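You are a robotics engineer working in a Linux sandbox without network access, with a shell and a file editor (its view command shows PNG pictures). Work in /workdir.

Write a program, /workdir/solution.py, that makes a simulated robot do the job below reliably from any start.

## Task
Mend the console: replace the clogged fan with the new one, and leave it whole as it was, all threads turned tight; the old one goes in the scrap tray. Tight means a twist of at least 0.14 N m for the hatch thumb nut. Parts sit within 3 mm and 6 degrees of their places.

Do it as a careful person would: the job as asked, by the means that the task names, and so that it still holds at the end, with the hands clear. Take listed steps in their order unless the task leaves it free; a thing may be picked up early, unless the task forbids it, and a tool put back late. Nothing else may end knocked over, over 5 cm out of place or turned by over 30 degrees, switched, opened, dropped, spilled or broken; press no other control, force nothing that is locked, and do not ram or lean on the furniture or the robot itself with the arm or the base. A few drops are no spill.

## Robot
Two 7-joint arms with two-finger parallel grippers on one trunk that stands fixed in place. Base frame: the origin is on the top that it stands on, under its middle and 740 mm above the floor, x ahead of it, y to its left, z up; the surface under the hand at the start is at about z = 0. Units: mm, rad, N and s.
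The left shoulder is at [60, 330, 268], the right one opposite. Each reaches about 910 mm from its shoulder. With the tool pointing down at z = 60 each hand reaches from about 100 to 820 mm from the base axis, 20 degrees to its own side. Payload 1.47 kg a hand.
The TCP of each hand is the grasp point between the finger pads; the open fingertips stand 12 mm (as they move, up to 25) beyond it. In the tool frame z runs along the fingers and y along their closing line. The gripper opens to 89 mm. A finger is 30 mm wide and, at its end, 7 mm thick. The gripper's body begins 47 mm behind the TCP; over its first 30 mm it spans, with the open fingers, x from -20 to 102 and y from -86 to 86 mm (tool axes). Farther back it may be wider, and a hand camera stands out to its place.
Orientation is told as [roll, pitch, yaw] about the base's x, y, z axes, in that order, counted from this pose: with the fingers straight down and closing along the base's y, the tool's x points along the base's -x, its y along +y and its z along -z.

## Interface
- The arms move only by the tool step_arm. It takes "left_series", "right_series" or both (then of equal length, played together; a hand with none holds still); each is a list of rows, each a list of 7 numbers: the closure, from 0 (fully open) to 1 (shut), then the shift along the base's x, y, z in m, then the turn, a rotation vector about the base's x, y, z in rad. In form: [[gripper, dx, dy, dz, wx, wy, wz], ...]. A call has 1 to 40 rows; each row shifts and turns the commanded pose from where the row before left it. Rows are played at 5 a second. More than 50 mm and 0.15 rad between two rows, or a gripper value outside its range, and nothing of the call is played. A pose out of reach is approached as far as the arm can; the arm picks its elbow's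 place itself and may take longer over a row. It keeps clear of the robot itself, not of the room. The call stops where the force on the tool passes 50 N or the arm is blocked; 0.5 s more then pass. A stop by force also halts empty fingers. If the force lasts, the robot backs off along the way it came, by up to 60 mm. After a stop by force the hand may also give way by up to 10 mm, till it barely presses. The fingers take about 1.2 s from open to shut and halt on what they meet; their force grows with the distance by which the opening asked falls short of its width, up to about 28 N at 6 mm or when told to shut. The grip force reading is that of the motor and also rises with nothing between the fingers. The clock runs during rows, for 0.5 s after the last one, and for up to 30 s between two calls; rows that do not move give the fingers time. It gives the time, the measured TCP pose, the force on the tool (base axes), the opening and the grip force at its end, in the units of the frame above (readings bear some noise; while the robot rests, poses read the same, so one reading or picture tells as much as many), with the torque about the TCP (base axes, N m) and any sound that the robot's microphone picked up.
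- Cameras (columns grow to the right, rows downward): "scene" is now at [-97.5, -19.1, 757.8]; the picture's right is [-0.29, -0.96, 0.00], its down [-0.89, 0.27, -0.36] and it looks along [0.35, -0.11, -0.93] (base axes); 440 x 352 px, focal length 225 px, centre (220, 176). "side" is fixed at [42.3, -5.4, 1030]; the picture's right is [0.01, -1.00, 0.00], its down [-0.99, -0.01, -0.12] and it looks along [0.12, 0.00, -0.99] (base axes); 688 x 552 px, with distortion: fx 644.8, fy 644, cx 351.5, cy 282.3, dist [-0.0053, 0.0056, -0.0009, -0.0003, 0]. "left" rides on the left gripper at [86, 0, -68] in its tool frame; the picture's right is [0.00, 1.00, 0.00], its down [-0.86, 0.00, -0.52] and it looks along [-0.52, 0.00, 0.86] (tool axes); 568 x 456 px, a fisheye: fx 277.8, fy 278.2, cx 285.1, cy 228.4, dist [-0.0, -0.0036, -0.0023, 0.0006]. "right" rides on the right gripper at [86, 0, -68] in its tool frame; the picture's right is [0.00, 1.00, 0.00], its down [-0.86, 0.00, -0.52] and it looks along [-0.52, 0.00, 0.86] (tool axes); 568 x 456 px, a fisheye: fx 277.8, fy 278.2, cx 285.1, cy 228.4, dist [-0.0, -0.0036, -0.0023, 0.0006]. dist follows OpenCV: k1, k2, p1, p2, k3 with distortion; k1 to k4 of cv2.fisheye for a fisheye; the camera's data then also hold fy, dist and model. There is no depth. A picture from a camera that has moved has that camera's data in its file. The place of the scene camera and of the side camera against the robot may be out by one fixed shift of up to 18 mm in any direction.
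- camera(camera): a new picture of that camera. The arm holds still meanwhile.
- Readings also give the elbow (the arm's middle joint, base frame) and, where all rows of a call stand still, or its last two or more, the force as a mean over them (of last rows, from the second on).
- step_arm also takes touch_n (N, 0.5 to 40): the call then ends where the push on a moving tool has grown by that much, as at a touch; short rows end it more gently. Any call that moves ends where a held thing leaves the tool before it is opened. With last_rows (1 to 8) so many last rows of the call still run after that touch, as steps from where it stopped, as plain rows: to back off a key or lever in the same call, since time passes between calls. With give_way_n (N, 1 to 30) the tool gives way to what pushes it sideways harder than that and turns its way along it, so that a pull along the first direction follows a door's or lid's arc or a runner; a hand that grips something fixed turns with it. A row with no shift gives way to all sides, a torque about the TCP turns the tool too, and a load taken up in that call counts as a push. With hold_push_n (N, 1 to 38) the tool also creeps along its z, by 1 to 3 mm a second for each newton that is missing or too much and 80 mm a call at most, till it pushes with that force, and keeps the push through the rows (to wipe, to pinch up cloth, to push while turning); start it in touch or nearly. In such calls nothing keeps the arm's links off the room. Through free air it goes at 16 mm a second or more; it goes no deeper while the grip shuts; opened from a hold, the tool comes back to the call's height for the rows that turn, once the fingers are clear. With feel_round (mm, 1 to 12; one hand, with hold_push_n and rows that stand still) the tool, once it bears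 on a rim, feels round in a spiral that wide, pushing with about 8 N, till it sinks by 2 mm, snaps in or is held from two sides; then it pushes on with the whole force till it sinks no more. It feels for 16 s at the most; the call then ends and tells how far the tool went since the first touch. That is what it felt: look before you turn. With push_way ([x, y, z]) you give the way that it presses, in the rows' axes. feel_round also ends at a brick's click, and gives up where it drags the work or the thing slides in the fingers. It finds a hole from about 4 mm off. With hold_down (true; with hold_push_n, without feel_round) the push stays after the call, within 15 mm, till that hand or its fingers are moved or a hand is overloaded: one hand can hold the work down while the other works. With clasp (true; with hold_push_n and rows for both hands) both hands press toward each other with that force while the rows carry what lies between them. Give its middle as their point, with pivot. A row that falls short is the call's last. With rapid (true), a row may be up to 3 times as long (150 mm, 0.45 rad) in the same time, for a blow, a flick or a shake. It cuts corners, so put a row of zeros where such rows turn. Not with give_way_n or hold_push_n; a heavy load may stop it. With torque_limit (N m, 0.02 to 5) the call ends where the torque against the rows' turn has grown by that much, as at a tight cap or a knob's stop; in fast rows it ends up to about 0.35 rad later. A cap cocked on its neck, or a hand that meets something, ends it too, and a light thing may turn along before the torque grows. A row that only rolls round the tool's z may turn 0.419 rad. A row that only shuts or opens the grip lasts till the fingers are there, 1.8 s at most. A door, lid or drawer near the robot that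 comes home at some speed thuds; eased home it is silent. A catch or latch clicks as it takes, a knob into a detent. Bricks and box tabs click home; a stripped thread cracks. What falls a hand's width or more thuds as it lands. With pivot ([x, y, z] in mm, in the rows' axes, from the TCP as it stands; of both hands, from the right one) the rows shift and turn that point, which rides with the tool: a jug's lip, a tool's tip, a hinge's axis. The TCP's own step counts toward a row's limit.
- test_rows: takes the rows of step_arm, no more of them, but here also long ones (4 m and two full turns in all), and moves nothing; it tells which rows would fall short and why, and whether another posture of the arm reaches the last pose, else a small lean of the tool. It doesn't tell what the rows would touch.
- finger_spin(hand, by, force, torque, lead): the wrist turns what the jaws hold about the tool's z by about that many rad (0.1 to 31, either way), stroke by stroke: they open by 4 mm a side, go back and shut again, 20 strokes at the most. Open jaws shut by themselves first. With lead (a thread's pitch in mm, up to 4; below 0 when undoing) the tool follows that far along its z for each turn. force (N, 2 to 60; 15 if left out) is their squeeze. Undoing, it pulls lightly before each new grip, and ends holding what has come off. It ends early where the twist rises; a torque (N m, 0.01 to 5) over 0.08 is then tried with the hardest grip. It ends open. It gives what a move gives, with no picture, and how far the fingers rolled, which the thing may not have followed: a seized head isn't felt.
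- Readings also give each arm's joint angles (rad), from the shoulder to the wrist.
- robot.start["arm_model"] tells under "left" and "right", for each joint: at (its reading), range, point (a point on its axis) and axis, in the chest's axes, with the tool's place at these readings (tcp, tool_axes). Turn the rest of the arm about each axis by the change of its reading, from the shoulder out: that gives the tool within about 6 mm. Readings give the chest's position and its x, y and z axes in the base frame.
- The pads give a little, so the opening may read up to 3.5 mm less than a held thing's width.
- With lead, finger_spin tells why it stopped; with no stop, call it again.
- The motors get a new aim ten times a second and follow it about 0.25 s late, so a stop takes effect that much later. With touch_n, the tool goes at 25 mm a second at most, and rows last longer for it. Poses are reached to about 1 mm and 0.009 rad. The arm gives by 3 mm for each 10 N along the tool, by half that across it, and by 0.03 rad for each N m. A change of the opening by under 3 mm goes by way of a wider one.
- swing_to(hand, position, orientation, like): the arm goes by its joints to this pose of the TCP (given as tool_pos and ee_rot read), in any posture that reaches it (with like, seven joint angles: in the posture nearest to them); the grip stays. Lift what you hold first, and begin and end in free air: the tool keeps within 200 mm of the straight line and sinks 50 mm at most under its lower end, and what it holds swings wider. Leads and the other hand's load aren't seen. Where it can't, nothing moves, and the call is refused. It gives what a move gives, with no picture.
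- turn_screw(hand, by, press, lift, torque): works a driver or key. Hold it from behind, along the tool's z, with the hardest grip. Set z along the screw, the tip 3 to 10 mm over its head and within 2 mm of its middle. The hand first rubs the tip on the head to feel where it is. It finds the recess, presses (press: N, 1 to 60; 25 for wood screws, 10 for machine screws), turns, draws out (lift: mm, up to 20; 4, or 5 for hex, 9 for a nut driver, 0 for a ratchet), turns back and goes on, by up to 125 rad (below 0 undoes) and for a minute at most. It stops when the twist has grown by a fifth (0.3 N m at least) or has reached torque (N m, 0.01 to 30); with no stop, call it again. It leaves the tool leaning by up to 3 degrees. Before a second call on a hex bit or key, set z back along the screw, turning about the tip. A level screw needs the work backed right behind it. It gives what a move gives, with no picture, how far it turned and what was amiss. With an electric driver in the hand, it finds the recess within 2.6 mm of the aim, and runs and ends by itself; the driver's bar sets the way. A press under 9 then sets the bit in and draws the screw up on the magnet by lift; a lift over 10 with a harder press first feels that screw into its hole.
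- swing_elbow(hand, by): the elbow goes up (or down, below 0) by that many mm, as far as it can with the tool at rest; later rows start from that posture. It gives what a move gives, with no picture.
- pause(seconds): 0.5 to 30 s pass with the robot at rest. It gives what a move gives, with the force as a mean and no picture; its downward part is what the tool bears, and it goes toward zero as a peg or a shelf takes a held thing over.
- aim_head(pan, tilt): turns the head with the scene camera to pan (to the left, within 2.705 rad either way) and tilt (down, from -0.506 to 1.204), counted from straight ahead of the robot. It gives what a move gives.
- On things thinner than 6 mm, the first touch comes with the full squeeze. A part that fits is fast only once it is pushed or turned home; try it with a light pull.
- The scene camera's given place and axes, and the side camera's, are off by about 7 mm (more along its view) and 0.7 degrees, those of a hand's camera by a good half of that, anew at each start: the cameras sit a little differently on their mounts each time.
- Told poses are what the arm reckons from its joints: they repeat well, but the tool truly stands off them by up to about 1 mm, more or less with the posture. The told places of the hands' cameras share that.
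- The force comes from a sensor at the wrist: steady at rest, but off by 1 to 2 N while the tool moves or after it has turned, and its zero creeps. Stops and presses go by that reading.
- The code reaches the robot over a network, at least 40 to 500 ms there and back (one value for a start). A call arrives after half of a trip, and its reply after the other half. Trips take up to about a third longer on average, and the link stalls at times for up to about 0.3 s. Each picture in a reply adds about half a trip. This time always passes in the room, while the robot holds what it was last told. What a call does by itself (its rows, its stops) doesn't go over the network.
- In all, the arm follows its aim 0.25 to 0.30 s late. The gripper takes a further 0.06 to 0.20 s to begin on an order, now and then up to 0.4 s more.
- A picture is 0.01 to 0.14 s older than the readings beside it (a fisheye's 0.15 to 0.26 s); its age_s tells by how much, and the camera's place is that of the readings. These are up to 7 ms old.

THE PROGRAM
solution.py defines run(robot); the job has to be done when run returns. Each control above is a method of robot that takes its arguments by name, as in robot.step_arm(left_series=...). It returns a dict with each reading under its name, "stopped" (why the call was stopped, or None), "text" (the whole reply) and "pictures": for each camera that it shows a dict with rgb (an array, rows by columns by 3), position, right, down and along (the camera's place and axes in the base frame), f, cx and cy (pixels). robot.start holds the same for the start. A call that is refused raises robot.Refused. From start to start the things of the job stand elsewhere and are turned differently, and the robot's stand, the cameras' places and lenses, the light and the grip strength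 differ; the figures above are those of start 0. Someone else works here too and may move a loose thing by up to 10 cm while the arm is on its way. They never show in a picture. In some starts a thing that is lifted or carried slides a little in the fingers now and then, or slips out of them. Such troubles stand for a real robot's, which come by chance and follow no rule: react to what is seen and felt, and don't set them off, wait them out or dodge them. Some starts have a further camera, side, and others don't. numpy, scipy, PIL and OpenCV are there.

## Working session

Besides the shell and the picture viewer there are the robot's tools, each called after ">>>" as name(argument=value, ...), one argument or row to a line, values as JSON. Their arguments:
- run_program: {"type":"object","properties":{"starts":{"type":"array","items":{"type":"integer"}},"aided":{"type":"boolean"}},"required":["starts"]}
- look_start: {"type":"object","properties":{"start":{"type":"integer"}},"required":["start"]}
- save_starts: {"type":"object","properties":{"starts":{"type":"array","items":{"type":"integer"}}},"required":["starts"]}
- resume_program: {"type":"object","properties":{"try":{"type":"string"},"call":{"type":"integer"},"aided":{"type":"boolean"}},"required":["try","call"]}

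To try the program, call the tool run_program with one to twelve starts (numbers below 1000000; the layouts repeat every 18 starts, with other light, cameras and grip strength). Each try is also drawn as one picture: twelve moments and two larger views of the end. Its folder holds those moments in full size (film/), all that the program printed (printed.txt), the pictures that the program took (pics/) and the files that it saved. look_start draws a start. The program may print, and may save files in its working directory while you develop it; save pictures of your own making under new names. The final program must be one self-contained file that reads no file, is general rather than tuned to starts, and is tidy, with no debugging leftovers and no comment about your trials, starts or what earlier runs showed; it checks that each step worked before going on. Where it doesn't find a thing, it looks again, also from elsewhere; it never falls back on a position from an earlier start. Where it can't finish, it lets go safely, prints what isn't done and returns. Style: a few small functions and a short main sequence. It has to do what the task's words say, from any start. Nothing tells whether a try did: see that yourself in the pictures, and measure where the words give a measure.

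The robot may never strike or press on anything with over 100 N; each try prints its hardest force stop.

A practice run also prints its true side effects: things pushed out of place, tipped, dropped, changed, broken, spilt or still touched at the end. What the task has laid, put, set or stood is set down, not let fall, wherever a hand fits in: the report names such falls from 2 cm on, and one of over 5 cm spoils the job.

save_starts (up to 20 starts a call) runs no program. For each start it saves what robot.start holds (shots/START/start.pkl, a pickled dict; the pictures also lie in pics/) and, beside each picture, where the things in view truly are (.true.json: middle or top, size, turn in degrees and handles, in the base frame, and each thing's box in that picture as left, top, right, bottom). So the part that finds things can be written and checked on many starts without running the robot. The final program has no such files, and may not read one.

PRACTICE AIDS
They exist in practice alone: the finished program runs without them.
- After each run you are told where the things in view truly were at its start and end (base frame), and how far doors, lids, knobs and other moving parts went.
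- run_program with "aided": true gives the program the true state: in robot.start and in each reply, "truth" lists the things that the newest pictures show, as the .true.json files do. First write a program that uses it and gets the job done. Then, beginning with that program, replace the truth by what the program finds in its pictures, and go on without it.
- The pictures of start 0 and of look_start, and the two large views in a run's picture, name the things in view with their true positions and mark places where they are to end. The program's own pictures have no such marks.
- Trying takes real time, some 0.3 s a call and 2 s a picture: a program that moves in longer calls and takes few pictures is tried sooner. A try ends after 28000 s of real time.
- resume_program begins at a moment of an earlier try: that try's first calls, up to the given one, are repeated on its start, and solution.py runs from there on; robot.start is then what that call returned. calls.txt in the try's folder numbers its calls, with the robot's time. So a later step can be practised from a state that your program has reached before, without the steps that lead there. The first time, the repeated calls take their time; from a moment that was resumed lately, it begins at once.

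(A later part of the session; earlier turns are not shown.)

```bash
cd /workdir/dev; wc -l b_*.py logwrap.py; cat b_geo.py b_mod.py
```

```text
  106 b_arm.py
   76 b_geo.py
  400 b_job.py
  161 b_mod.py
   78 b_mod_old.py
  177 b_vis.py
  131 b_vis_old.py
  103 logwrap.py
 1232 total
"""Mend the console: swap its clogged fan for the new one and close it up again.

The left hand does the work, guided by its own camera. Lengths are in mm and poses are
4 x 4 matrices in the base frame. A thing's origin is the middle of its underside.
"""
import re
from contextlib import suppress
from copy import copy
from dataclasses import dataclass
from functools import cache
from itertools import chain, cycle, islice, product

import cv2
import numpy as np
from numpy.linalg import inv, norm
from scipy.optimize import least_squares
from scipy.spatial.transform import Rotation
from scipy.stats import gmean


# ---------------------------------------------------------------- poses

def frame(position=(0, 0, 0), turn=(0, 0, 0)):
    pose = np.eye(4)
    pose[:3, :3], pose[:3, 3] = Rotation.from_rotvec(turn).as_matrix(), position
    return pose


def spin(angle):
    return frame(turn=(0, 0, angle))


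def raised(pose, height):
    return frame((0, 0, height)) @ pose


def at_height(pose, z):
    return raised(pose, z - pose[2, 3])


def turn_of(pose):
    return Rotation.from_matrix(pose[:3, :3]).as_rotvec()


def yaw_of(pose):
    return np.arctan2(pose[1, 0] - pose[0, 1], pose[0, 0] + pose[1, 1])


def tilt_of(pose):
    return np.arccos(min(pose[2, 2], 1.0))


def level(pose):
    return frame(pose[:3, 3], (0, 0, yaw_of(pose)))


def distance(one, other):
    return norm((one - other)[:3, 3])


def apply(pose, points):
    return np.asarray(points) @ pose[:3, :3].T + pose[:3, 3]


def wrap(angle, period=2 * np.pi):
    return (angle + period / 2) % period - period / 2


def grid(xs, ys, zs):
    return np.stack(np.meshgrid(xs, ys, zs, indexing="ij"), -1).reshape(-1, 3).astype(float)


def patch(half):
    """Points all over a rectangle round the origin."""
    return grid(*(np.linspace(-h, h, int(h / 4) + 2) for h in half), [0])

# ---------------------------------------------------------------- the things

EDGE = np.dtype([(name, float, 3) for name in ("at", "along", "out", "colour")] + [("side", int), ("feature", int)])
# The step in log colour that is expected from an outline's inside to its outside.
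ANY, DARK, LIGHT = (0, 0, 0), (0.33, 0.33, 0.33), (-0.33, -0.33, -0.33)
WARM, RED, BLUE = (-0.6, 0, 0.6), (-0.7, 0.7, 0), (1, 0, -0.3)
SIDES = np.array([(1, 0), (-1, 0), (0, 1), (0, -1)])
NEAR, FAR = 1, -1  # an edge that counts only while its side faces the camera, or faces away
QUARTER, ROUND = np.pi / 2, np.pi / 6


@dataclass(eq=False)
class Thing:
    name: str
    edges: np.ndarray
    blocks: list             # its shape from above: (half sizes, centre, height), later ones in place of earlier ones
    period: float            # the turn after which it looks the same
    width: float = 0         # between the fingers, which close along its y
    grip_height: float = 0   # of the TCP over its underside
    support: "Thing" = None  # what it belongs on,
    seat: np.ndarray = None  # its place there,
    lead_in: float = 0       # and how far over that place it meets its pins or studs
    tint: tuple = None       # points on its top, and weights under which their log colour is over 1
    pose: np.ndarray = None  # where it was last seen or put
    tight: bool = False

    @property
    def home(self):
        return self.support.pose @ self.seat

    @property
    def is_nut(self):
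        return self.period == ROUND

    @property
    def half(self):
        return np.array(self.blocks[0][0])

    @property
    def hull(self):
        """Points all round it, a little outside."""
        boxes = [patch(np.add(half, 2)) + (*centre, z) for half, centre, height in self.blocks for z in (0, height)]
        return apply(self.pose, np.concatenate(boxes))

    def heights(self, points):
        """How high it reaches under these points."""
        local = apply(inv(level(self.pose)), points)[:, :2]
        heights = np.full(len(points), -np.inf)
        for half, centre, height in self.blocks:
            inside = (np.abs(local - centre) < half).all(1)
            heights[inside] = self.pose[2, 3] + height + local[inside] @ (inv(level(self.pose)) @ self.pose)[2, :2]
        return heights

    def turns(self):
        """The turns about its axis that leave it looking the same."""
        return [spin(angle) for angle in np.arange(0, 6.28, self.period)]


def outline(points, outwards, z, colour, side):
    return np.array([((x, y, z), (-b, a, 0), (a, b, 0), colour, side, 0) for (x, y), (a, b) in zip(points, outwards)], EDGE)


def ring(radius, z, colour, centre=(0, 0), count=24, side=0):
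    outwards = np.array([(np.cos(a), np.sin(a)) for a in np.arange(count) * 2 * np.pi / count])
    return outline(centre + radius * outwards, outwards, z, colour, side)


def rectangle(half, z, colour, centre=(0, 0), step=4, corner=3, side=0):
    points, outwards = [], []
    for out in SIDES:
        span = np.abs(out[::-1]) @ half - corner
        for s in np.linspace(-span, span, int(2 * span / step) + 1) if span > 0 else ():
            points.append(centre + out * half + s * out[::-1])
            outwards.append(out)
    return outline(points, outwards, z, colour, side)


def silhouette(half, height, colour):
    return np.r_[rectangle(half, height, colour, side=FAR), rectangle(half, 0, colour, side=NEAR)]


def corner_holes(z):
    return np.concatenate([ring(2, z, DARK, (x, y), 4) for x in (-20, 20) for y in (-20, 20)])


def by_side(edges):
    return [edges[edges["out"][:, :2] @ out > 0] for out in SIDES]


def features(*groups):
    """Edges in groups, each of which has to be seen for a sighting to count."""
    for number, edges in enumerate(groups):
        edges["feature"] = number
    return np.concatenate(groups)


def block(half_x, half_y, height, x=0, y=0):
    return (half_x, half_y), (x, y), height


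def make_board():
    return Thing("board", rectangle((120, 380), 6, WARM, step=12), [block(120, 380, 6)], np.pi)


def make_tray():
    outside = np.r_[rectangle((55, 65), 27.3, RED, (0, 0), 8, 10, FAR), rectangle((54, 64), 0, RED, (0, 0), 8, 10, NEAR)]
    return Thing("scrap tray", features(*by_side(outside)), [block(55, 65, 28), block(49, 59, 4)], np.pi)


def make_console():
    """Its origin lies under the middle of the fan well."""
    well, button = rectangle((57.8, 64), 68, DARK, step=6), ring(6.8, 67.5, WARM, (-60, -130))
    vents, rim = rectangle((46.125, 25.125), 68, DARK, (15, -115), 6, 1.125), rectangle((85, 130), 68, ANY, (0, -30), 10, 18, FAR)
    edges = features(well, np.r_[button, vents], rim)
    studs = [block(5, 5, 82, 0, y) for y in (-75, 75)]
    pins = [block(4, 4, 54, x, -x) for x in (-20, 20)]
    return Thing("console", edges, [block(85, 130, 68, 0, -30), block(57.5, 64, 16), block(25, 25, 28),
                                    block(10, 10, 76, -60, -130), *studs, *pins], 2 * np.pi)


def make_hatch(console):
    slots = np.concatenate([rectangle((51.125, 16.125), 3, DARK, (0, y), 5, 1.125) for y in (-38, 38)])
    return Thing("hatch", features(rectangle((87.8, 65.7), 3, ANY, step=5, corner=4), *by_side(slots)),
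                 [block(88, 66, 3), block(34, 14, 19)], np.pi, 28, 29.5, console, frame((0, 0, 68), (0, 0, QUARTER)), 14)


def make_nut(hatch, x):
    edges = features(ring(2.85, 17, DARK, count=12), ring(10.65, 17, ANY))
    return Thing("thumb nut", edges, [block(11, 11, 17)], ROUND, 22, 26.5, hatch, frame((x, 0, 3)), 11)


def make_filter(console):
    panes = [rectangle((10, 10), 12.4, BLUE, (x, y), 4, 2) for x in (-11, 11) for y in (-11, 11)]
    return Thing("dust filter", features(*panes), [block(25, 25, 12)], QUARTER, 50, 28.1, console, frame((0, 0, 55)), 5,
                 tint=(grid((-11, 11), (-11, 11), [12]), (-6, 0, 6)))


def make_duct(console):
    edges = features(silhouette((28.5, 28.5), 15.6, ANY), ring(22.4, 12, ANY), corner_holes(12))
    return Thing("air duct", edges, [block(28.6, 28.6, 16), block(26, 26, 12)], QUARTER, 57.2, 23.6, console, frame((0, 0, 43)), 11,
                 tint=(grid((-23, 23), (-15, 15), [13]), (2, 0, -2)))


def make_clogged_fan(tray):
    edges = features(rectangle((25, 25), 15, ANY), np.r_[ring(23.5, 15, DARK), corner_holes(15)], ring(9.9, 14.5, LIGHT))
    return Thing("clogged fan", edges, [block(25, 25, 15)], QUARTER, 50, 24.6, tray, frame((0, 0, 4)), 50)


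def make_new_fan(console):
    edges = features(np.r_[silhouette((25.1, 25.1), 14.9, DARK), corner_holes(15)], ring(8, 14.5, LIGHT, count=32))
    return Thing("new fan", edges, [block(25, 25, 15)], QUARTER, 50, 24.6, console, frame((0, 0, 28)), 26,
                 tint=(grid((-3, 3), (-3, 3), [14.5]), (-3, 3, 0)))


def finger_outline(opening, side):
    """Points on one finger and its linkage, in the hand's frame: z up, the camera toward -x."""
    tip = 30 - 55 * np.sqrt(1 - ((opening / 2 - 9) / 55) ** 2)
    section = [(0, tip), (7, tip), (12, tip + 8), (13, 30), (26, 42), (38, 52), (0, 52)]
    return np.array([(x, side * (opening / 2 + y), z) for y, z in section for x in np.linspace(-16, 16, 7)])
```

```bash
cd /workdir/dev; cat b_vis.py
```

```text
# ---------------------------------------------------------------- seeing

GAMMA = 2.2
# How far a fit may move a pose: along and about its x, y and z.
FREE = np.array([20, 20, 20, 0.5, 0.5, 0.5])
UPRIGHT = np.array([20, 20, 5, 0.002, 0.002, 0.5])
RESTING = np.array([20, 20, 0.05, 0.001, 0.001, 0.5])
STAYING = np.array([1, 1, 0.05, 0.001, 0.001, 0.02])


class View:
    """A picture of the hand's fisheye camera, and where it was taken from."""

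    def __init__(self, picture, hand_pose, mount):
        self.hand_pose, self.pose, self.lens = hand_pose, hand_pose @ mount, picture
        self.rgb = np.asarray(picture["rgb"], np.float32)
        self.clear = np.zeros(self.rgb.shape[:2], np.uint8)
        cv2.circle(self.clear[8:-8, 8:-8], (int(picture["cx"]) - 8, int(picture["cy"]) - 8), int(picture["f"]), 1, -1)

    def project(self, points):
        x, y, z = np.moveaxis(apply(inv(self.pose), points), -1, 0)
        radius = np.hypot(x, y) + 1e-9
        angle = np.arctan2(radius, z)
        scale = angle * np.polyval([*self.lens["dist"][::-1], 1], angle ** 2) / radius
        return np.stack([self.lens["f"] * scale * x + self.lens["cx"], self.lens["fy"] * scale * y + self.lens["cy"]], -1)

    def sample(self, pixels):
        return cv2.remap(self.rgb, pixels.astype(np.float32), None, cv2.INTER_CUBIC, borderMode=cv2.BORDER_REPLICATE).clip(0)

    def without(self, bodies):
        """This view less what lies behind these bodies, each given by points all round it."""
        view = copy(self)
        view.clear = self.clear.copy()
        for points in bodies:
            cv2.fillConvexPoly(view.clear, cv2.convexHull(self.project(points).astype(np.int32)), 0)
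        return view

    def shows(self, pixels):
        column, row = np.moveaxis(pixels.astype(int).clip(0, np.array(self.clear.shape[::-1]) - 1), -1, 0)
        return self.clear[row, column] > 0


def contrast(step, colour):
    """How strongly a step in log colour is of the expected kind; of any kind where colour is ANY."""
    return np.where(np.any(colour, -1), (step * colour).sum(-1), 0.4 * norm(step, axis=-1))


def adjust(misfits, pose, leeway, softness, start=np.zeros(6)):
    """The step from pose, within leeway, that makes misfits(pose) least, with little weight on stray edges."""
    def residuals(x):
        errors = misfits(pose @ frame(x[:3], x[3:]))
        return np.r_[np.sign(errors) * np.sqrt(np.log1p((errors / softness) ** 2)), x / leeway]
    return start + least_squares(lambda x: residuals(start + x), np.zeros(6), x_scale=FREE / 20, max_nfev=12).x


class Sighting:
    """A thing's edges fitted to one view. The score, from 0 to 1, tells how well all its features bear the pose out."""

    def __init__(self, view, edges, guess, leeway):
        towards = apply(inv(guess), view.pose[:3, 3]) - edges["at"]
        facing = edges[edges["side"] * (towards * edges["out"]).sum(1) >= 0]
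        self.edges = facing[view.shows(view.project(apply(guess, facing["at"])))]
        self.view, self.pose, self.score, step = view, guess, 0.0, np.zeros(6)
        self.hidden = len(self.edges) < max(12, len(facing) / 5)
        if self.hidden:
            return
        for reach in (4, 2, 1, 1):
            self.trace(reach)
            step = adjust(self.misfits, guess, leeway, 0.25 + reach / 4, step)
            self.pose = guess @ frame(step[:3], step[3:])
        borne_out = self.strength * (np.abs(self.misfits(self.pose)) < 0.8)
        sums, counts = np.bincount(self.edges["feature"], borne_out), np.bincount(self.edges["feature"])
        self.score = gmean(((sums + 1) / (counts + 1.5))[counts > 0])

    def trace(self, reach):
        """Seek each edge in the picture, within reach (px) of where the pose puts it."""
        edges, view = self.edges, self.view
        pixel, ahead, outside = (view.project(apply(self.pose, edges["at"] + 0.2 * way)) for way in (0, edges["along"], edges["out"]))
        along = (ahead - pixel) / norm(ahead - pixel, axis=1, keepdims=True)
        self.normal = along[:, ::-1] * (1, -1)
        self.normal *= np.sign(((outside - pixel) * self.normal).sum(1, keepdims=True))
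        offsets = np.arange(-reach - 1.5, reach + 1.6, 0.5)
        rungs = pixel[:, None] + offsets[:, None] * self.normal[:, None]
        is_hue = edges["colour"].any(1) & (edges["colour"].sum(1) == 0)
        power = np.where(is_hue, 1, GAMMA)[:, None, None]  # brightness is blurred as linear light, hue as it is stored
        light = (np.mean([view.sample(rungs + shift * along[:, None]) for shift in (-1, 0, 1)], 0) + 8) ** power
        outer, inner = light[:, 4:] + light[:, 3:-1], light[:, 1:-3] + light[:, :-4]
        gain = contrast((outer - inner) / (outer + inner).mean(1, keepdims=True) * GAMMA / power, edges["colour"][:, None])
        peaks = (gain[:, 1:-1] >= gain[:, :-2]) & (gain[:, 1:-1] > gain[:, 2:])
        rating = np.where(peaks, gain[:, 1:-1] / (1 + (offsets[3:-3] / (reach + 1)) ** 2), 0)
        best = rating.argmax(1)
        before, peak, after = (gain[np.arange(len(edges)), best + k] for k in range(3))
        offset = offsets[3:-3][best] + 0.25 * (before - after) / np.minimum(before - 2 * peak + after, -1e-6)
        self.strength = np.clip(peak / 0.06 - 0.4, 0, 1) * (rating.max(1) > 0)
        self.pixel = pixel + np.where(self.strength > 0, offset, 0)[:, None] * self.normal

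    def misfits(self, pose):
        offsets = self.view.project(apply(pose, self.edges["at"])) - self.pixel
        return (offsets * self.normal).sum(1) * np.sqrt(self.strength)


def scan(view, edges, near, extent, angle, cell, count):
    """The best matches of the top edges within extent and angle of near, in its own plane: (rating, pose) each."""
    top = edges["at"][:, 2].max()
    edges = edges[edges["at"][:, 2] > top - 4.5]
    radius = norm(edges["at"][:, :2], axis=1).max()
    rim, span = int(radius / cell) + 1, 2 * int(extent / cell) + 1
    axis = (np.arange(span + 2 * rim) - span // 2 - rim) * cell
    pixels = view.project(apply(near, grid(axis, axis, [top]))).reshape(len(axis), -1, 2)
    image = cv2.GaussianBlur(np.log(view.sample(pixels) + 16), (0, 0), 0.9)
    dx, dy = np.gradient(image, axis=(0, 1)) * view.shows(pixels)[..., None]

    @cache
    def response(colour, sector):
        cos, sin = np.cos(sector * np.pi / 12), np.sin(sector * np.pi / 12)
        across, along = (contrast(slope, np.array(colour)) for slope in (cos * dx + sin * dy, cos * dy - sin * dx))
        return ((across - np.abs(along) / 2) / (np.abs(across) + np.abs(along) + 0.03)).astype(np.float32)

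    best, best_turn = np.full((span, span), -np.inf), np.zeros((span, span))
    for turn in np.linspace(-angle, angle, 2 * int(np.ceil(angle * radius / cell / 1.5)) + 1):
        cells = np.rint(apply(spin(turn), edges["at"])[:, :2] / cell).astype(int) + rim
        sectors = np.rint((np.arctan2(edges["out"][:, 1], edges["out"][:, 0]) + turn) * 12 / np.pi).astype(int) % 24
        total = np.zeros((span, span), np.float32)
        for (i, j), sector, colour in zip(cells.tolist(), sectors.tolist(), edges["colour"].tolist()):
            total += response(tuple(colour), sector)[i:i + span, j:j + span]
        best_turn[total > best], best = turn, np.maximum(total, best)
    peaks = sorted(np.argwhere(best == cv2.dilate(best, np.ones((7, 7)))).tolist(), key=lambda peak: -best[tuple(peak)])
    return [(best[i, j], near @ frame((axis[i + rim], axis[j + rim], 0), (0, 0, best_turn[i, j]))) for i, j in peaks[:count]]


def has_tint(view, thing, pose):
    if not thing.tint:
        return True
    points, weights = thing.tint
    return np.log(view.sample(view.project(apply(pose, points))[None])[0] + 16).mean(0) @ weights > 1


def best_of(sightings):
    return max(sightings, key=lambda found: found.score)


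def guesses_near(view, thing, near):
    return [pose for _, pose in scan(view, thing.edges, near, 12, 0.1, 1, 2)]


def guesses_in(view, thing, planes, extent, count):
    """Rough poses of a thing, turned any way, in any of these planes; the likeliest come first."""
    cell = np.clip(norm(thing.half) / 20, 1.3, 5)
    matches = [match for plane in planes for match in scan(view, thing.edges, plane, extent, thing.period / 2, cell, count)]
    return [pose for _, pose in sorted(matches, key=lambda match: -match[0])]


def merge(sightings, leeway):
    """The pose that suits sightings from different sides, or None if they don't agree."""
    def misfits(pose):
        return np.concatenate([found.misfits(pose) for found in sightings])
    pose = sightings[-1].pose
    for softness in (8, 1):
        step = adjust(misfits, pose, leeway, softness)
        pose = pose @ frame(step[:3], step[3:])
    return pose if all(np.median(np.abs(found.misfits(pose)[found.strength > 0])) < 0.9 for found in sightings) else None


def fit_mount(sightings, pose, mount):
    """From sightings of one level thing at a known height: how the camera sits on the hand, the thing's pose, and the misfit."""
    def adjusted(x):
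        return mount @ frame(x[:3], x[3:6]), pose @ frame((x[6], x[7], 0), (0, 0, x[8]))

    def misfits(x):
        for found in sightings:
            found.view.pose = found.view.hand_pose @ adjusted(x)[0]
        return np.concatenate([found.misfits(adjusted(x)[1]) for found in sightings])

    x = least_squares(misfits, np.zeros(9), loss="soft_l1", x_scale="jac").x
    return *adjusted(x), np.median(np.abs(misfits(x)))
```

```bash
cd /workdir/dev; cat b_arm.py
```

```text
# ---------------------------------------------------------------- moving

TRAVEL_Z = 135.0     # what hangs from a TCP this high passes over the console
FULL_OPENING = 89.0
SPARE_OPENING = 12.0
NEAREST = 235.0      # an upright hand comes no closer to the foot of its arm
BODY = np.r_[grid(np.linspace(-20, 20, 3), np.linspace(-86, 86, 12), [47]), grid(np.linspace(-104, -30, 6), (-45, 0, 45), [45])]


class Trouble(Exception):
    """A step did not work out."""


class Hand:
    """One arm. The hand's frame has its z up along the wrist and the camera on the -x side."""

    def __init__(self, robot, side):
        self.robot, self.side, self.reply, self.closure = robot, side, robot.start, 0.0
        arm, camera = robot.start["arm_model"][side], robot.start["pictures"][side]
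        self.foot, self.sense = np.array(arm["point"][0][:2]), -arm["axis"][0][2]
        axes = Rotation.from_matrix(np.transpose([camera["right"], camera["down"], camera["along"]]))
        self.mount = inv(self.pose) @ frame(camera["position"], axes.as_rotvec())

    def read(self, name):
        return np.array(self.reply[f"{self.side}_{name}"])

    @property
    def pose(self):
        return frame(self.read("tool_pos"), Rotation.from_euler("xyz", self.read("ee_rot")).as_rotvec())

    def radius(self, pose):
        return norm(pose[:2, 3] - self.foot)

    def bearing(self, pose):
        x, y = pose[:2, 3] - self.foot
        return np.arctan2(y, x)

    def roll(self, pose):
        """How far the wrist is rolled from the middle of its range at that pose."""
        return wrap(yaw_of(pose) - np.pi - self.bearing(pose))

    def rows_through(self, goals, step, turn_step=0.145):
        """Rows from here through the goals. Each leg ends in a short row, which lands it more exactly."""
        rows, last, roll = [], self.pose, self.sense * self.read("joint angles")[6]
        for goal in goals:
            swing, yaw = wrap(self.bearing(goal) - self.bearing(last)), wrap(yaw_of(goal) - yaw_of(last))
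            if abs(yaw) > 0.1:  # go round the way that ends in the middle of the wrist's range
                yaw += 2 * np.pi * round((self.roll(goal) - roll + swing - yaw) / (2 * np.pi))
            lean, shift = turn_of(inv(spin(yaw) @ last) @ goal), (goal - last)[:3, 3]
            angle = abs(yaw) + norm(lean)
            count = int(max(norm(shift) / step, angle / turn_step)) + 1
            tail = 1 / max(norm(shift) / 3, angle / 0.03, 1)
            times = np.r_[np.linspace(0, 1 - tail, count + 1), 1] if tail < 0.5 and step > 3 else np.linspace(0, 1, count + 1)
            turns = [spin(yaw * t) @ last @ frame(turn=lean * t) for t in times]
            rows += [[self.closure, *(shift * dt / 1000), *turn_of(b @ inv(a))] for dt, a, b in zip(np.diff(times), turns, turns[1:])]
            last, roll = goal, roll + yaw - swing
        return np.array(rows).tolist()

    def way_to(self, goal):
        """Up to travel height, across and down."""
        up = [at_height(self.pose, TRAVEL_Z)] if self.pose[2, 3] < TRAVEL_Z - 5 else []
        return up + ([at_height(goal, TRAVEL_Z)] if goal[2, 3] < TRAVEL_Z - 5 else []) + [goal]

    def reaches(self, goal):
        reply = self.robot.test_rows(**{f"{self.side}_series": self.rows_through(self.way_to(goal), 80, 0.3)})
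        return "every row is in reach" in reply["text"]

    def play(self, rows, **options):
        """Tells whether the rows ran to their end."""
        for first in range(0, len(rows), 40):
            self.reply = self.robot.step_arm(**{f"{self.side}_series": rows[first:first + 40]}, **options)
            if self.reply["stopped"]:
                return False
        return True

    def still(self, count):
        return [[self.closure, 0, 0, 0, 0, 0, 0]] * count

    def command(self, name, **arguments):
        self.reply = getattr(self.robot, name)(hand=self.side, **arguments)
        return self.reply["text"]

    def travel(self, goal):
        if not self.play(self.rows_through(self.way_to(goal), 40) + self.still(2)):
            raise Trouble(f"the arm was stopped: {self.reply['stopped']}")
        x, y = self.read("elbow")[:2] - self.foot
        if abs(y * np.cos(self.bearing(goal)) - x * np.sin(self.bearing(goal))) > 50:
            self.command("swing_elbow", by=200)

    def feel(self, *goals, force=4, step=2.5):
        """Move gently through the goals. Tells whether it got there without a touch."""
        return self.play(self.rows_through(goals, step), touch_n=force)

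    def aim_opening(self, width):
        """The fingers go there with the next move."""
        self.closure = float(np.clip(1 - width / FULL_OPENING, 0, 1))

    def set_opening(self, width):
        self.aim_opening(width)
        self.play(self.still(1))

    def look(self):
        view = View(self.robot.camera(camera=self.side)["pictures"][self.side], self.pose, self.mount)
        return view.without(apply(self.pose, finger_outline(self.read("width"), side)) for side in (-1, 1))
```

```bash
cd /workdir/dev; cat b_job.py
```

```text
# ---------------------------------------------------------------- knowing where things are

FAINT, CLEAR = 0.5, 0.68  # the scores from which a sighting counts: where it is expected, and elsewhere
LEVELS = (5, 30, 55, 76)  # heights at which a part may come to lie
TILTS = [turn for turn in 0.33 * grid(range(-2, 3), range(-2, 3), [0]) if norm(turn) < 0.8]
LOOKOUTS = [frame((x, y, z), (0, 0, np.pi)) for x, z in ((315, 300), (380, 230)) for y in (100, -120, 320, -300)]


class Bench:
    """The things of the job, and the hand that looks for them."""

    def __init__(self, hand):
        self.hand, self.held, self.hold, self.lookouts = hand, None, None, cycle(LOOKOUTS)
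        self.board, self.tray, self.console = make_board(), make_tray(), make_console()
        self.hatch, self.filter, self.duct = make_hatch(self.console), make_filter(self.console), make_duct(self.console)
        self.nuts = [make_nut(self.hatch, x) for x in (-75, 75)]
        self.clogged_fan, self.new_fan = make_clogged_fan(self.tray), make_new_fan(self.console)
        self.parts = [self.clogged_fan, self.new_fan, self.duct, self.filter, self.hatch, *self.nuts]

    def others(self, thing):
        return [other for other in (self.board, self.tray, self.console, *self.parts) if other is not thing and other.pose is not None]

    def terrain(self, points, without):
        """How high things reach under these points. The leaflet leans back behind the board."""
        leaflet = 1.9 * (apply(inv(self.board.pose), points)[:, 0] - 130) if self.board.pose is not None else 0
        return np.max([np.maximum(leaflet, np.zeros(len(points))), *(thing.heights(points) for thing in self.others(without))], 0)

    def has_room(self, hand_pose, part):
        """Whether the gripper is clear of all else when it takes or leaves a part at that pose."""
        fingers = [finger_outline(part.width + spare, side) for spare in (0, SPARE_OPENING + 4) for side in (-1, 1)]
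        points = apply(hand_pose, np.concatenate([BODY, *fingers]))
        return (points[:, 2] > self.terrain(points, part)).all()

    def leeway(self, thing):
        return RESTING if thing not in self.parts else UPRIGHT if thing.is_nut else FREE

    def unhidden(self, view, thing):
        """The view less what lies over a part, or stands higher than some other thing."""
        top, height = thing.pose[2, 3] + thing.edges["at"][:, 2].max(), min if thing in self.parts else max
        return view.without(other.hull for other in self.others(thing) if height(other.hull[:, 2]) > top - 1)

    def is_possible(self, view, thing, pose):
        """A part can't be where the colour is wrong, inside something, or where a like part is."""
        if thing not in self.parts:
            return True
        twins = [part for part in self.others(thing) if part.width == thing.width]
        buried = self.terrain(pose[None, :3, 3], thing)[0] > pose[2, 3] + 20
        return has_tint(view, thing, pose) and not buried and all(distance(pose, twin.pose) > 15 for twin in twins)

    def tilted_planes(self, view, part):
        """Planes in which a part may lean on something, in tiles all over the near ground of a view."""
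        for x, y, z in grid(range(-140, 141, 70), range(-140, 141, 70), LEVELS):
            tile = frame((*apply(view.hand_pose, (x - 50, y, 0))[:2], z + 6), (0, 0, yaw_of(part.pose)))
            ground = self.terrain(apply(tile, patch((60, 60))), part)
            if ground.min() - 15 < z < ground.max() + 30 and view.shows(view.project(tile[:3, 3])):
                yield from (tile @ frame(turn=tilt) for tilt in TILTS)

    def guesses(self, view, thing):
        """Poses to try, ever farther afield, each lot with the score that it needs."""
        def likeliest(poses):
            possible = (pose for pose in poses if self.is_possible(view, thing, pose))
            return [guess for pose in islice(possible, 12) for guess in guesses_near(view, thing, pose)]

        yield FAINT, [thing.pose]
        yield FAINT, guesses_near(view, thing, thing.pose)
        levels = LEVELS if thing in self.parts else [thing.pose[2, 3]]
        planes = [frame((*view.hand_pose[:2, 3], z), (0, 0, yaw_of(thing.pose))) for z in levels]
        yield CLEAR, likeliest(guesses_in(view, thing, planes, 1.3 * (view.pose[2, 3] - levels[0]), 6))
        if thing in self.parts and not thing.is_nut and self.board.pose is not None:
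            yield CLEAR, likeliest(guesses_in(view, thing, self.tilted_planes(view, thing), 36, 1))

    def sight(self, view, thing):
        """Seek a thing in a view and note where it is. Gives the sighting, or None."""
        view, best = self.unhidden(view, thing), None
        for least, guesses in self.guesses(view, thing):
            for guess in guesses:
                found = Sighting(view, thing.edges, guess, self.leeway(thing))
                if found.score > max(least, best.score if best else 0) and self.is_possible(view, thing, found.pose):
                    best = found
            if best and best.score > CLEAR:
                break
        thing.pose = best.pose if best else thing.pose
        return best

    def confirm(self, view, thing):
        """Make sure, as far as a view shows it, that a thing is where it was."""
        found = Sighting(self.unhidden(view, thing), thing.edges, thing.pose, STAYING)
        if found.score < FAINT and not found.hidden:
            raise Trouble(f"the {thing.name} is no longer where it was")
        thing.pose = found.pose

    def viewpoint(self, pose, angle, height=85):
        """An upright hand over that pose, rolled by angle, and drawn back as far as the arm needs."""
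        hand = self.hand
        back = max(0, NEAREST + 10 - hand.radius(pose)) / max(np.cos(angle), 0.7)
        above = frame((*pose[:2, 3], max(TRAVEL_Z, pose[2, 3] + height)), (0, 0, hand.bearing(pose) + np.pi + angle))
        viewpoint = above @ frame((-back, 0, 0))
        while not self.has_room(viewpoint, self.duct):
            viewpoint = raised(viewpoint, 20)
        return viewpoint

    def search(self, thing):
        """Look for a thing round where it was, and then all over the table."""
        spot = at_height(thing.pose, 0)
        places = ((0, -0.8, 220), (0, 0.8, 220), (100, 0, 150), (-100, 0, 150)) if spot[:2, 3].any() else ()
        nearby = [self.viewpoint(frame((0, y, 0)) @ spot, angle, height) for y, angle, height in places]
        for lookout in chain(nearby, islice(self.lookouts, len(LOOKOUTS))):
            self.hand.travel(lookout)
            if self.sight(self.hand.look(), thing):
                return
        raise Trouble(f"the {thing.name} is nowhere to be seen")

    def locate(self, thing):
        """Find a thing exactly: in two close views, from different sides, that agree. Gives the last view."""
        last = None
        for angle in (0.6, -0.6, 0.6, -0.6, -1.5, -0.4, 1.5, 0.4):
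            self.hand.travel(self.viewpoint(thing.pose, angle))
            view = self.hand.look()
            found = self.sight(view, thing)
            if not found:
                self.search(thing)
            elif last and (pose := merge([last, found], self.leeway(thing))) is not None:
                thing.pose = self.settled(thing, pose) if thing in self.parts else level(pose)
                return view
            last = found
        raise Trouble(f"the {thing.name} could not be made out clearly")

    def settled(self, part, pose):
        """The pose, set exactly level if it lies flat on something."""
        for z in (part.home[2, 3], self.terrain(pose[None, :3, 3], part)[0]):
            if abs(pose[2, 3] - z) < 1.8 and tilt_of(pose) < 0.06:
                return at_height(level(pose), z)
        return pose

    def calibrate(self):
        """Find the hatch of the closed console and calibrate the camera on it. Gives a view from high over it."""
        hand, hatch, sightings = self.hand, self.hatch, []
        hatch.pose = frame((0, 0, 74))
        self.search(hatch)
        for y, angle, height in ((0, 0, 220), (0, -2, 95), (-70, 0, 95), (70, 0, 95), (0, 2, 95)):
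            hand.travel(self.viewpoint(frame((0, y, 0)) @ hatch.pose, angle, height))
            sightings.append(self.sight(hand.look(), hatch))
        if not all(sightings):
            raise Trouble("the hatch went out of sight")
        mount, hatch.pose, misfit = fit_mount(sightings, at_height(level(hatch.pose), 74), hand.mount)
        if misfit > 0.4:
            raise Trouble("the views of the hatch don't agree")
        hand.mount = mount
        return sightings[0].view

    def survey(self):
        """Find everything."""
        view, hatch, console = self.calibrate(), self.hatch, self.console
        ways_round = (hatch.pose @ turn @ inv(hatch.seat) for turn in hatch.turns())
        console.pose = max(ways_round, key=lambda pose: Sighting(view.without([hatch.hull]), console.edges, pose, RESTING).score)
        for part in (self.duct, self.filter, hatch, *self.nuts):
            part.pose = part.home
        self.clogged_fan.pose = self.new_fan.home
        for thing, z in ((self.board, 0), (self.tray, 6), (self.new_fan, 6)):
            thing.pose = frame((0, 0, z))
            if not self.sight(view, thing):
                self.search(thing)
        self.locate(self.tray)
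        self.locate(self.new_fan)


# ---------------------------------------------------------------- handling parts

LEANS = (0, -0.2, 0.2, -0.35, 0.35, -0.5, 0.5, -0.65, 0.65)
START_ROLL = 1.5   # leaves the wrist room for its strokes on a nut
THREAD = 6.5       # how far over its seat a nut meets its thread
TIGHT_TORQUE, LEAST_TORQUE = 0.3, 0.2


def first_workable(bench, part, hand_poses):
    """The first of these poses at which the hand has room and which the arm reaches, or None."""
    hand = bench.hand
    return next((pose for pose in hand_poses if abs(hand.roll(pose)) < 2.7 and bench.has_room(pose, part) and hand.reaches(pose)), None)


def plan_grasp(bench, part):
    """The plainest grasp that works."""
    choices = []
    for turn, lean, extra in product(part.turns(), LEANS, (0, 4)):
        pivot = frame((0, 0, 8 + extra + 15 * abs(np.sin(lean))), (0, lean, 0))
        grasp = part.pose @ turn @ pivot @ frame((0, 0, part.grip_height - 8))
        awkwardness = 4 * abs(lean) + extra / 4 + tilt_of(grasp) + 0.2 * abs(bench.hand.roll(grasp) + START_ROLL * part.is_nut)
        choices.append((awkwardness, grasp))
    grasp = first_workable(bench, part, (grasp for _, grasp in sorted(choices, key=lambda choice: choice[0])))
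    if grasp is None:
        raise Trouble(f"the {part.name} lies where the fingers can't take it")
    return grasp


def take(bench, part):
    """Grip a part that has just been located, undo it if it is on its stud, and lift it."""
    hand = bench.hand
    hand.aim_opening(part.width + SPARE_OPENING)
    grasp = plan_grasp(bench, part)
    hold = inv(grasp) @ part.pose
    hand.travel(raised(grasp, 60))
    bench.confirm(hand.look(), part)
    grasp = part.pose @ inv(hold)
    hand.play(hand.rows_through([raised(grasp, 30)], 20))
    if not hand.feel(grasp, force=5, step=4) and hand.pose[2, 3] > grasp[2, 3] + 1.5:
        raise Trouble(f"the fingers met something on their way down to the {part.name}")
    hand.set_opening(0)
    if abs(hand.read("width") - part.width) > 3.5:
        raise Trouble(f"the fingers did not close on the {part.name}")
    if part.is_nut and norm((part.pose - part.home)[:2, 3]) < 4:
        unscrew(hand, part)
    else:
        hold[[0, 2], 3] = apply(inv(hand.pose), part.pose[:3, 3])[[0, 2]]
    bench.held, bench.hold = part, hold
    if not hand.feel(raised(hand.pose, 28), force=8, step=4):
        raise Trouble(f"the {part.name} did not come up")


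def unscrew(hand, nut):
    nut.tight = False
    if not any("come off" in hand.command("finger_spin", by=-31, lead=-1) for _ in range(6)):
        raise Trouble("the thumb nut does not come off")
    hand.aim_opening(0)


def screw_tight(hand, nut, seated_z):
    """Turn until the nut has twice borne the twist, the second time with the fingertips well clear of the hatch."""
    borne = 0
    for _ in range(9):
        text = hand.command("finger_spin", by=31, lead=1, torque=TIGHT_TORQUE, force=28)
        slipped_at = re.search(r"at about ([\d.]+) N m", text)
        borne += "rose to the torque" in text or bool(slipped_at and float(slipped_at[1]) >= LEAST_TORQUE)
        nut.tight = borne == 2
        if nut.tight:
            return
        if borne or hand.pose[2, 3] < seated_z - 1:
            hand.feel(at_height(hand.pose, seated_z + 2))


def is_holding(bench):
    return bench.held is not None and abs(bench.hand.read("width") - bench.held.width) < 8


def release(bench):
    """Open the fingers and draw them up."""
    hand = bench.hand
    hand.set_opening(bench.held.width + SPARE_OPENING if bench.held else max(hand.read("width"), 34))
    bench.held = None
    hand.travel(at_height(hand.pose, max(TRAVEL_Z, hand.pose[2, 3])))


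def free_places(bench, part):
    """Free places on the board, or for a nut on the console's top. Roomy ones and near ones come first."""
    hand, board = bench.hand, bench.board
    top = bench.console.pose[2, 3] + 68 if part.is_nut else board.pose[2, 3] + 6
    points = apply(board.pose, grid(range(-100, 101, 10), range(-360, 361, 10), [0]))
    spots = [frame((x, y, top)) for x, y, _ in points[np.abs(bench.terrain(points, part) - top) < 1]]
    spots = sorted((spot for spot in spots if hand.radius(spot) > NEAREST), key=lambda spot: distance(spot, hand.pose))
    for margin, spot, quarters in product((25, 12), spots, (0, 1, -1, 2)):
        place = spot @ spin(yaw_of(hand.pose @ bench.hold) + quarters * QUARTER)
        if bench.terrain(apply(place, patch(part.half + margin)), part).max() < top + 1:
            if bench.terrain(apply(place, patch(np.minimum(part.half, 25) + 8)), part).min() > top - 1:
                yield place


def park(bench, part):
    hand = bench.hand
    goal = first_workable(bench, part, (place @ inv(bench.hold) for place in free_places(bench, part)))
    if goal is None:
        raise Trouble(f"there is no free place for the {part.name}")
    hand.travel(raised(goal, 20))
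    if hand.feel(raised(goal, -8)) or not is_holding(bench) or hand.pose[2, 3] > goal[2, 3] + 16:
        raise Trouble(f"the {part.name} did not come down on its place")
    part.pose = goal @ bench.hold
    release(bench)


def measure_hold(bench, view):
    """Measure how the held part sits in the fingers, in which it may have slid."""
    part = bench.held
    along_fingers = 0.02 if part.is_nut else 5  # a nut is too small to tell this from a slide
    leeway = np.r_[np.abs(bench.hold[:3, :3]).T @ (along_fingers, 0.02, 2), 0.005, 0.005, 0.01]
    found = best_of(Sighting(view, part.edges, view.hand_pose @ raised(bench.hold, -slid), leeway) for slid in range(-3, 15, 3))
    if found.score < FAINT or (part.is_nut and distance(found.pose, view.hand_pose) > part.grip_height + 5):
        raise Trouble(f"the {part.name} sits badly in the fingers")
    part.pose, bench.hold = found.pose, level(inv(view.hand_pose) @ found.pose)


def line_up(bench, part):
    """Bring the held part over its place, if it can the same way round as it was. Gives the pose in which it is to go in."""
    hand, goals = bench.hand, [part.home @ turn @ inv(bench.hold) for turn in part.turns()]
    if part.is_nut:
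        goals.sort(key=lambda goal: abs(hand.roll(goal) - START_ROLL))
    goal = first_workable(bench, part, goals)
    if goal is None:
        raise Trouble(f"the hand can't get at the place of the {part.name}")
    turn = inv(part.home) @ goal @ bench.hold
    hand.travel(raised(goal, part.lead_in + 17))
    view = hand.look()
    measure_hold(bench, view)
    bench.confirm(view, part.support)
    return level(part.home @ turn)


def install(bench, part):
    """Lower the held part onto its place, press it home, and screw it tight if it is a nut."""
    hand, place = bench.hand, line_up(bench, part)
    goal = place @ inv(bench.hold)
    stop = raised(goal, THREAD * part.is_nut)
    hand.feel(raised(goal, part.lead_in + 4), raised(stop, -2))
    feeling = {"feel_round": 3} if hand.pose[2, 3] > stop[2, 3] + 1.5 else {}
    hand.play(hand.still(5), hold_push_n=8, **feeling)
    if hand.pose[2, 3] > stop[2, 3] + 1.5:
        measure_hold(bench, hand.look())
    if not is_holding(bench) or (hand.pose @ bench.hold)[2, 3] > (stop @ inv(goal) @ place)[2, 3] + 1.5:
        raise Trouble(f"the {part.name} did not go down onto its place")
    if part.is_nut:
        screw_tight(hand, part, goal[2, 3])
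    part.pose = place
    release(bench)


def is_home(bench, part):
    offset = inv(part.home) @ part.pose
    if part.support is bench.tray:
        return (np.abs(offset[:3, 3]) < (35, 45, 20)).all()
    square = tilt_of(offset) < 0.05 and (part.tight if part.is_nut else abs(wrap(yaw_of(offset), part.period)) < 0.07)
    return square and norm(offset[:2, 3]) < 4 and abs(offset[2, 3]) < 1.8


def let_go(bench):
    """End with an empty hand, clear of everything. What is still held is set down first."""
    hand, part = bench.hand, bench.held
    if is_holding(bench) and hand.feel(at_height(hand.pose, max(TRAVEL_Z, hand.pose[2, 3] + 4)), force=8, step=4):
        with suppress(Trouble):
            return park(bench, part)
    if is_holding(bench):
        hand.feel(at_height(hand.pose, 0))
        part.pose = hand.pose @ bench.hold
    elif part:  # it fell somewhere on the way
        part.pose = frame((*(hand.pose - part.pose)[:2, 3] / 2, 0)) @ part.pose
    release(bench)


def persist(bench, step, *things):
    """Do a step, and after a mishap begin it anew."""
    for _ in range(7):
        try:
            return step(bench, *things)
        except (Trouble, bench.hand.robot.Refused) as trouble:
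            print(f"Trying again: {trouble}.")
            let_go(bench)
    raise Trouble("it went wrong too often")


def set_aside(bench, part):
    bench.locate(part)
    take(bench, part)
    park(bench, part)


def put_in_place(bench, part):
    bench.locate(part.support)
    bench.locate(part)
    if is_home(bench, part):
        return
    take(bench, part)
    if tilt_of(bench.hold) > 0.02:  # taken at a slant: set it down where it can be taken squarely
        park(bench, part)
        bench.locate(part)
        take(bench, part)
    install(bench, part)
    bench.confirm(bench.locate(part), part.support)
    if not is_home(bench, part):
        raise Trouble(f"the {part.name} does not sit right")


def stow_right_arm(bench):
    """Move the idle arm aside, with the bulge of its shoulder turned away from the work."""
    hand, position, yaw = Hand(bench.hand.robot, "right"), [275, -665, 420], 2.14
    hand.travel(frame(position, (0, 0, yaw)))
    with suppress(hand.robot.Refused):
        hand.command("swing_to", position=position, orientation=[0, 0, yaw], like=[0.3, -0.4, -1, 1.7, -0.3, 1.7, 0.3])


def run(robot):
    bench = Bench(Hand(robot, "left"))
    covers, fans = [*bench.nuts, bench.hatch, bench.filter, bench.duct], [bench.clogged_fan, bench.new_fan]
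    steps = [("move the right arm aside", stow_right_arm), ("find the console, the tray and the new fan", Bench.survey)]
    steps += [(f"take off the {part.name}", set_aside, part) for part in covers]
    steps += [(f"put the {part.name} in its place", put_in_place, part) for part in fans + covers[::-1]]
    steps += [("see that the clogged fan is still in the tray", put_in_place, bench.clogged_fan)]
    try:
        while steps:
            persist(bench, *steps[0][1:])
            steps.pop(0)
        bench.hand.travel(LOOKOUTS[0])
        print("The console is mended.")
    except (Trouble, robot.Refused) as trouble:
        print(f"Stopped, as {trouble}. Not done: " + "; ".join(step[0] for step in steps) + ".")
```

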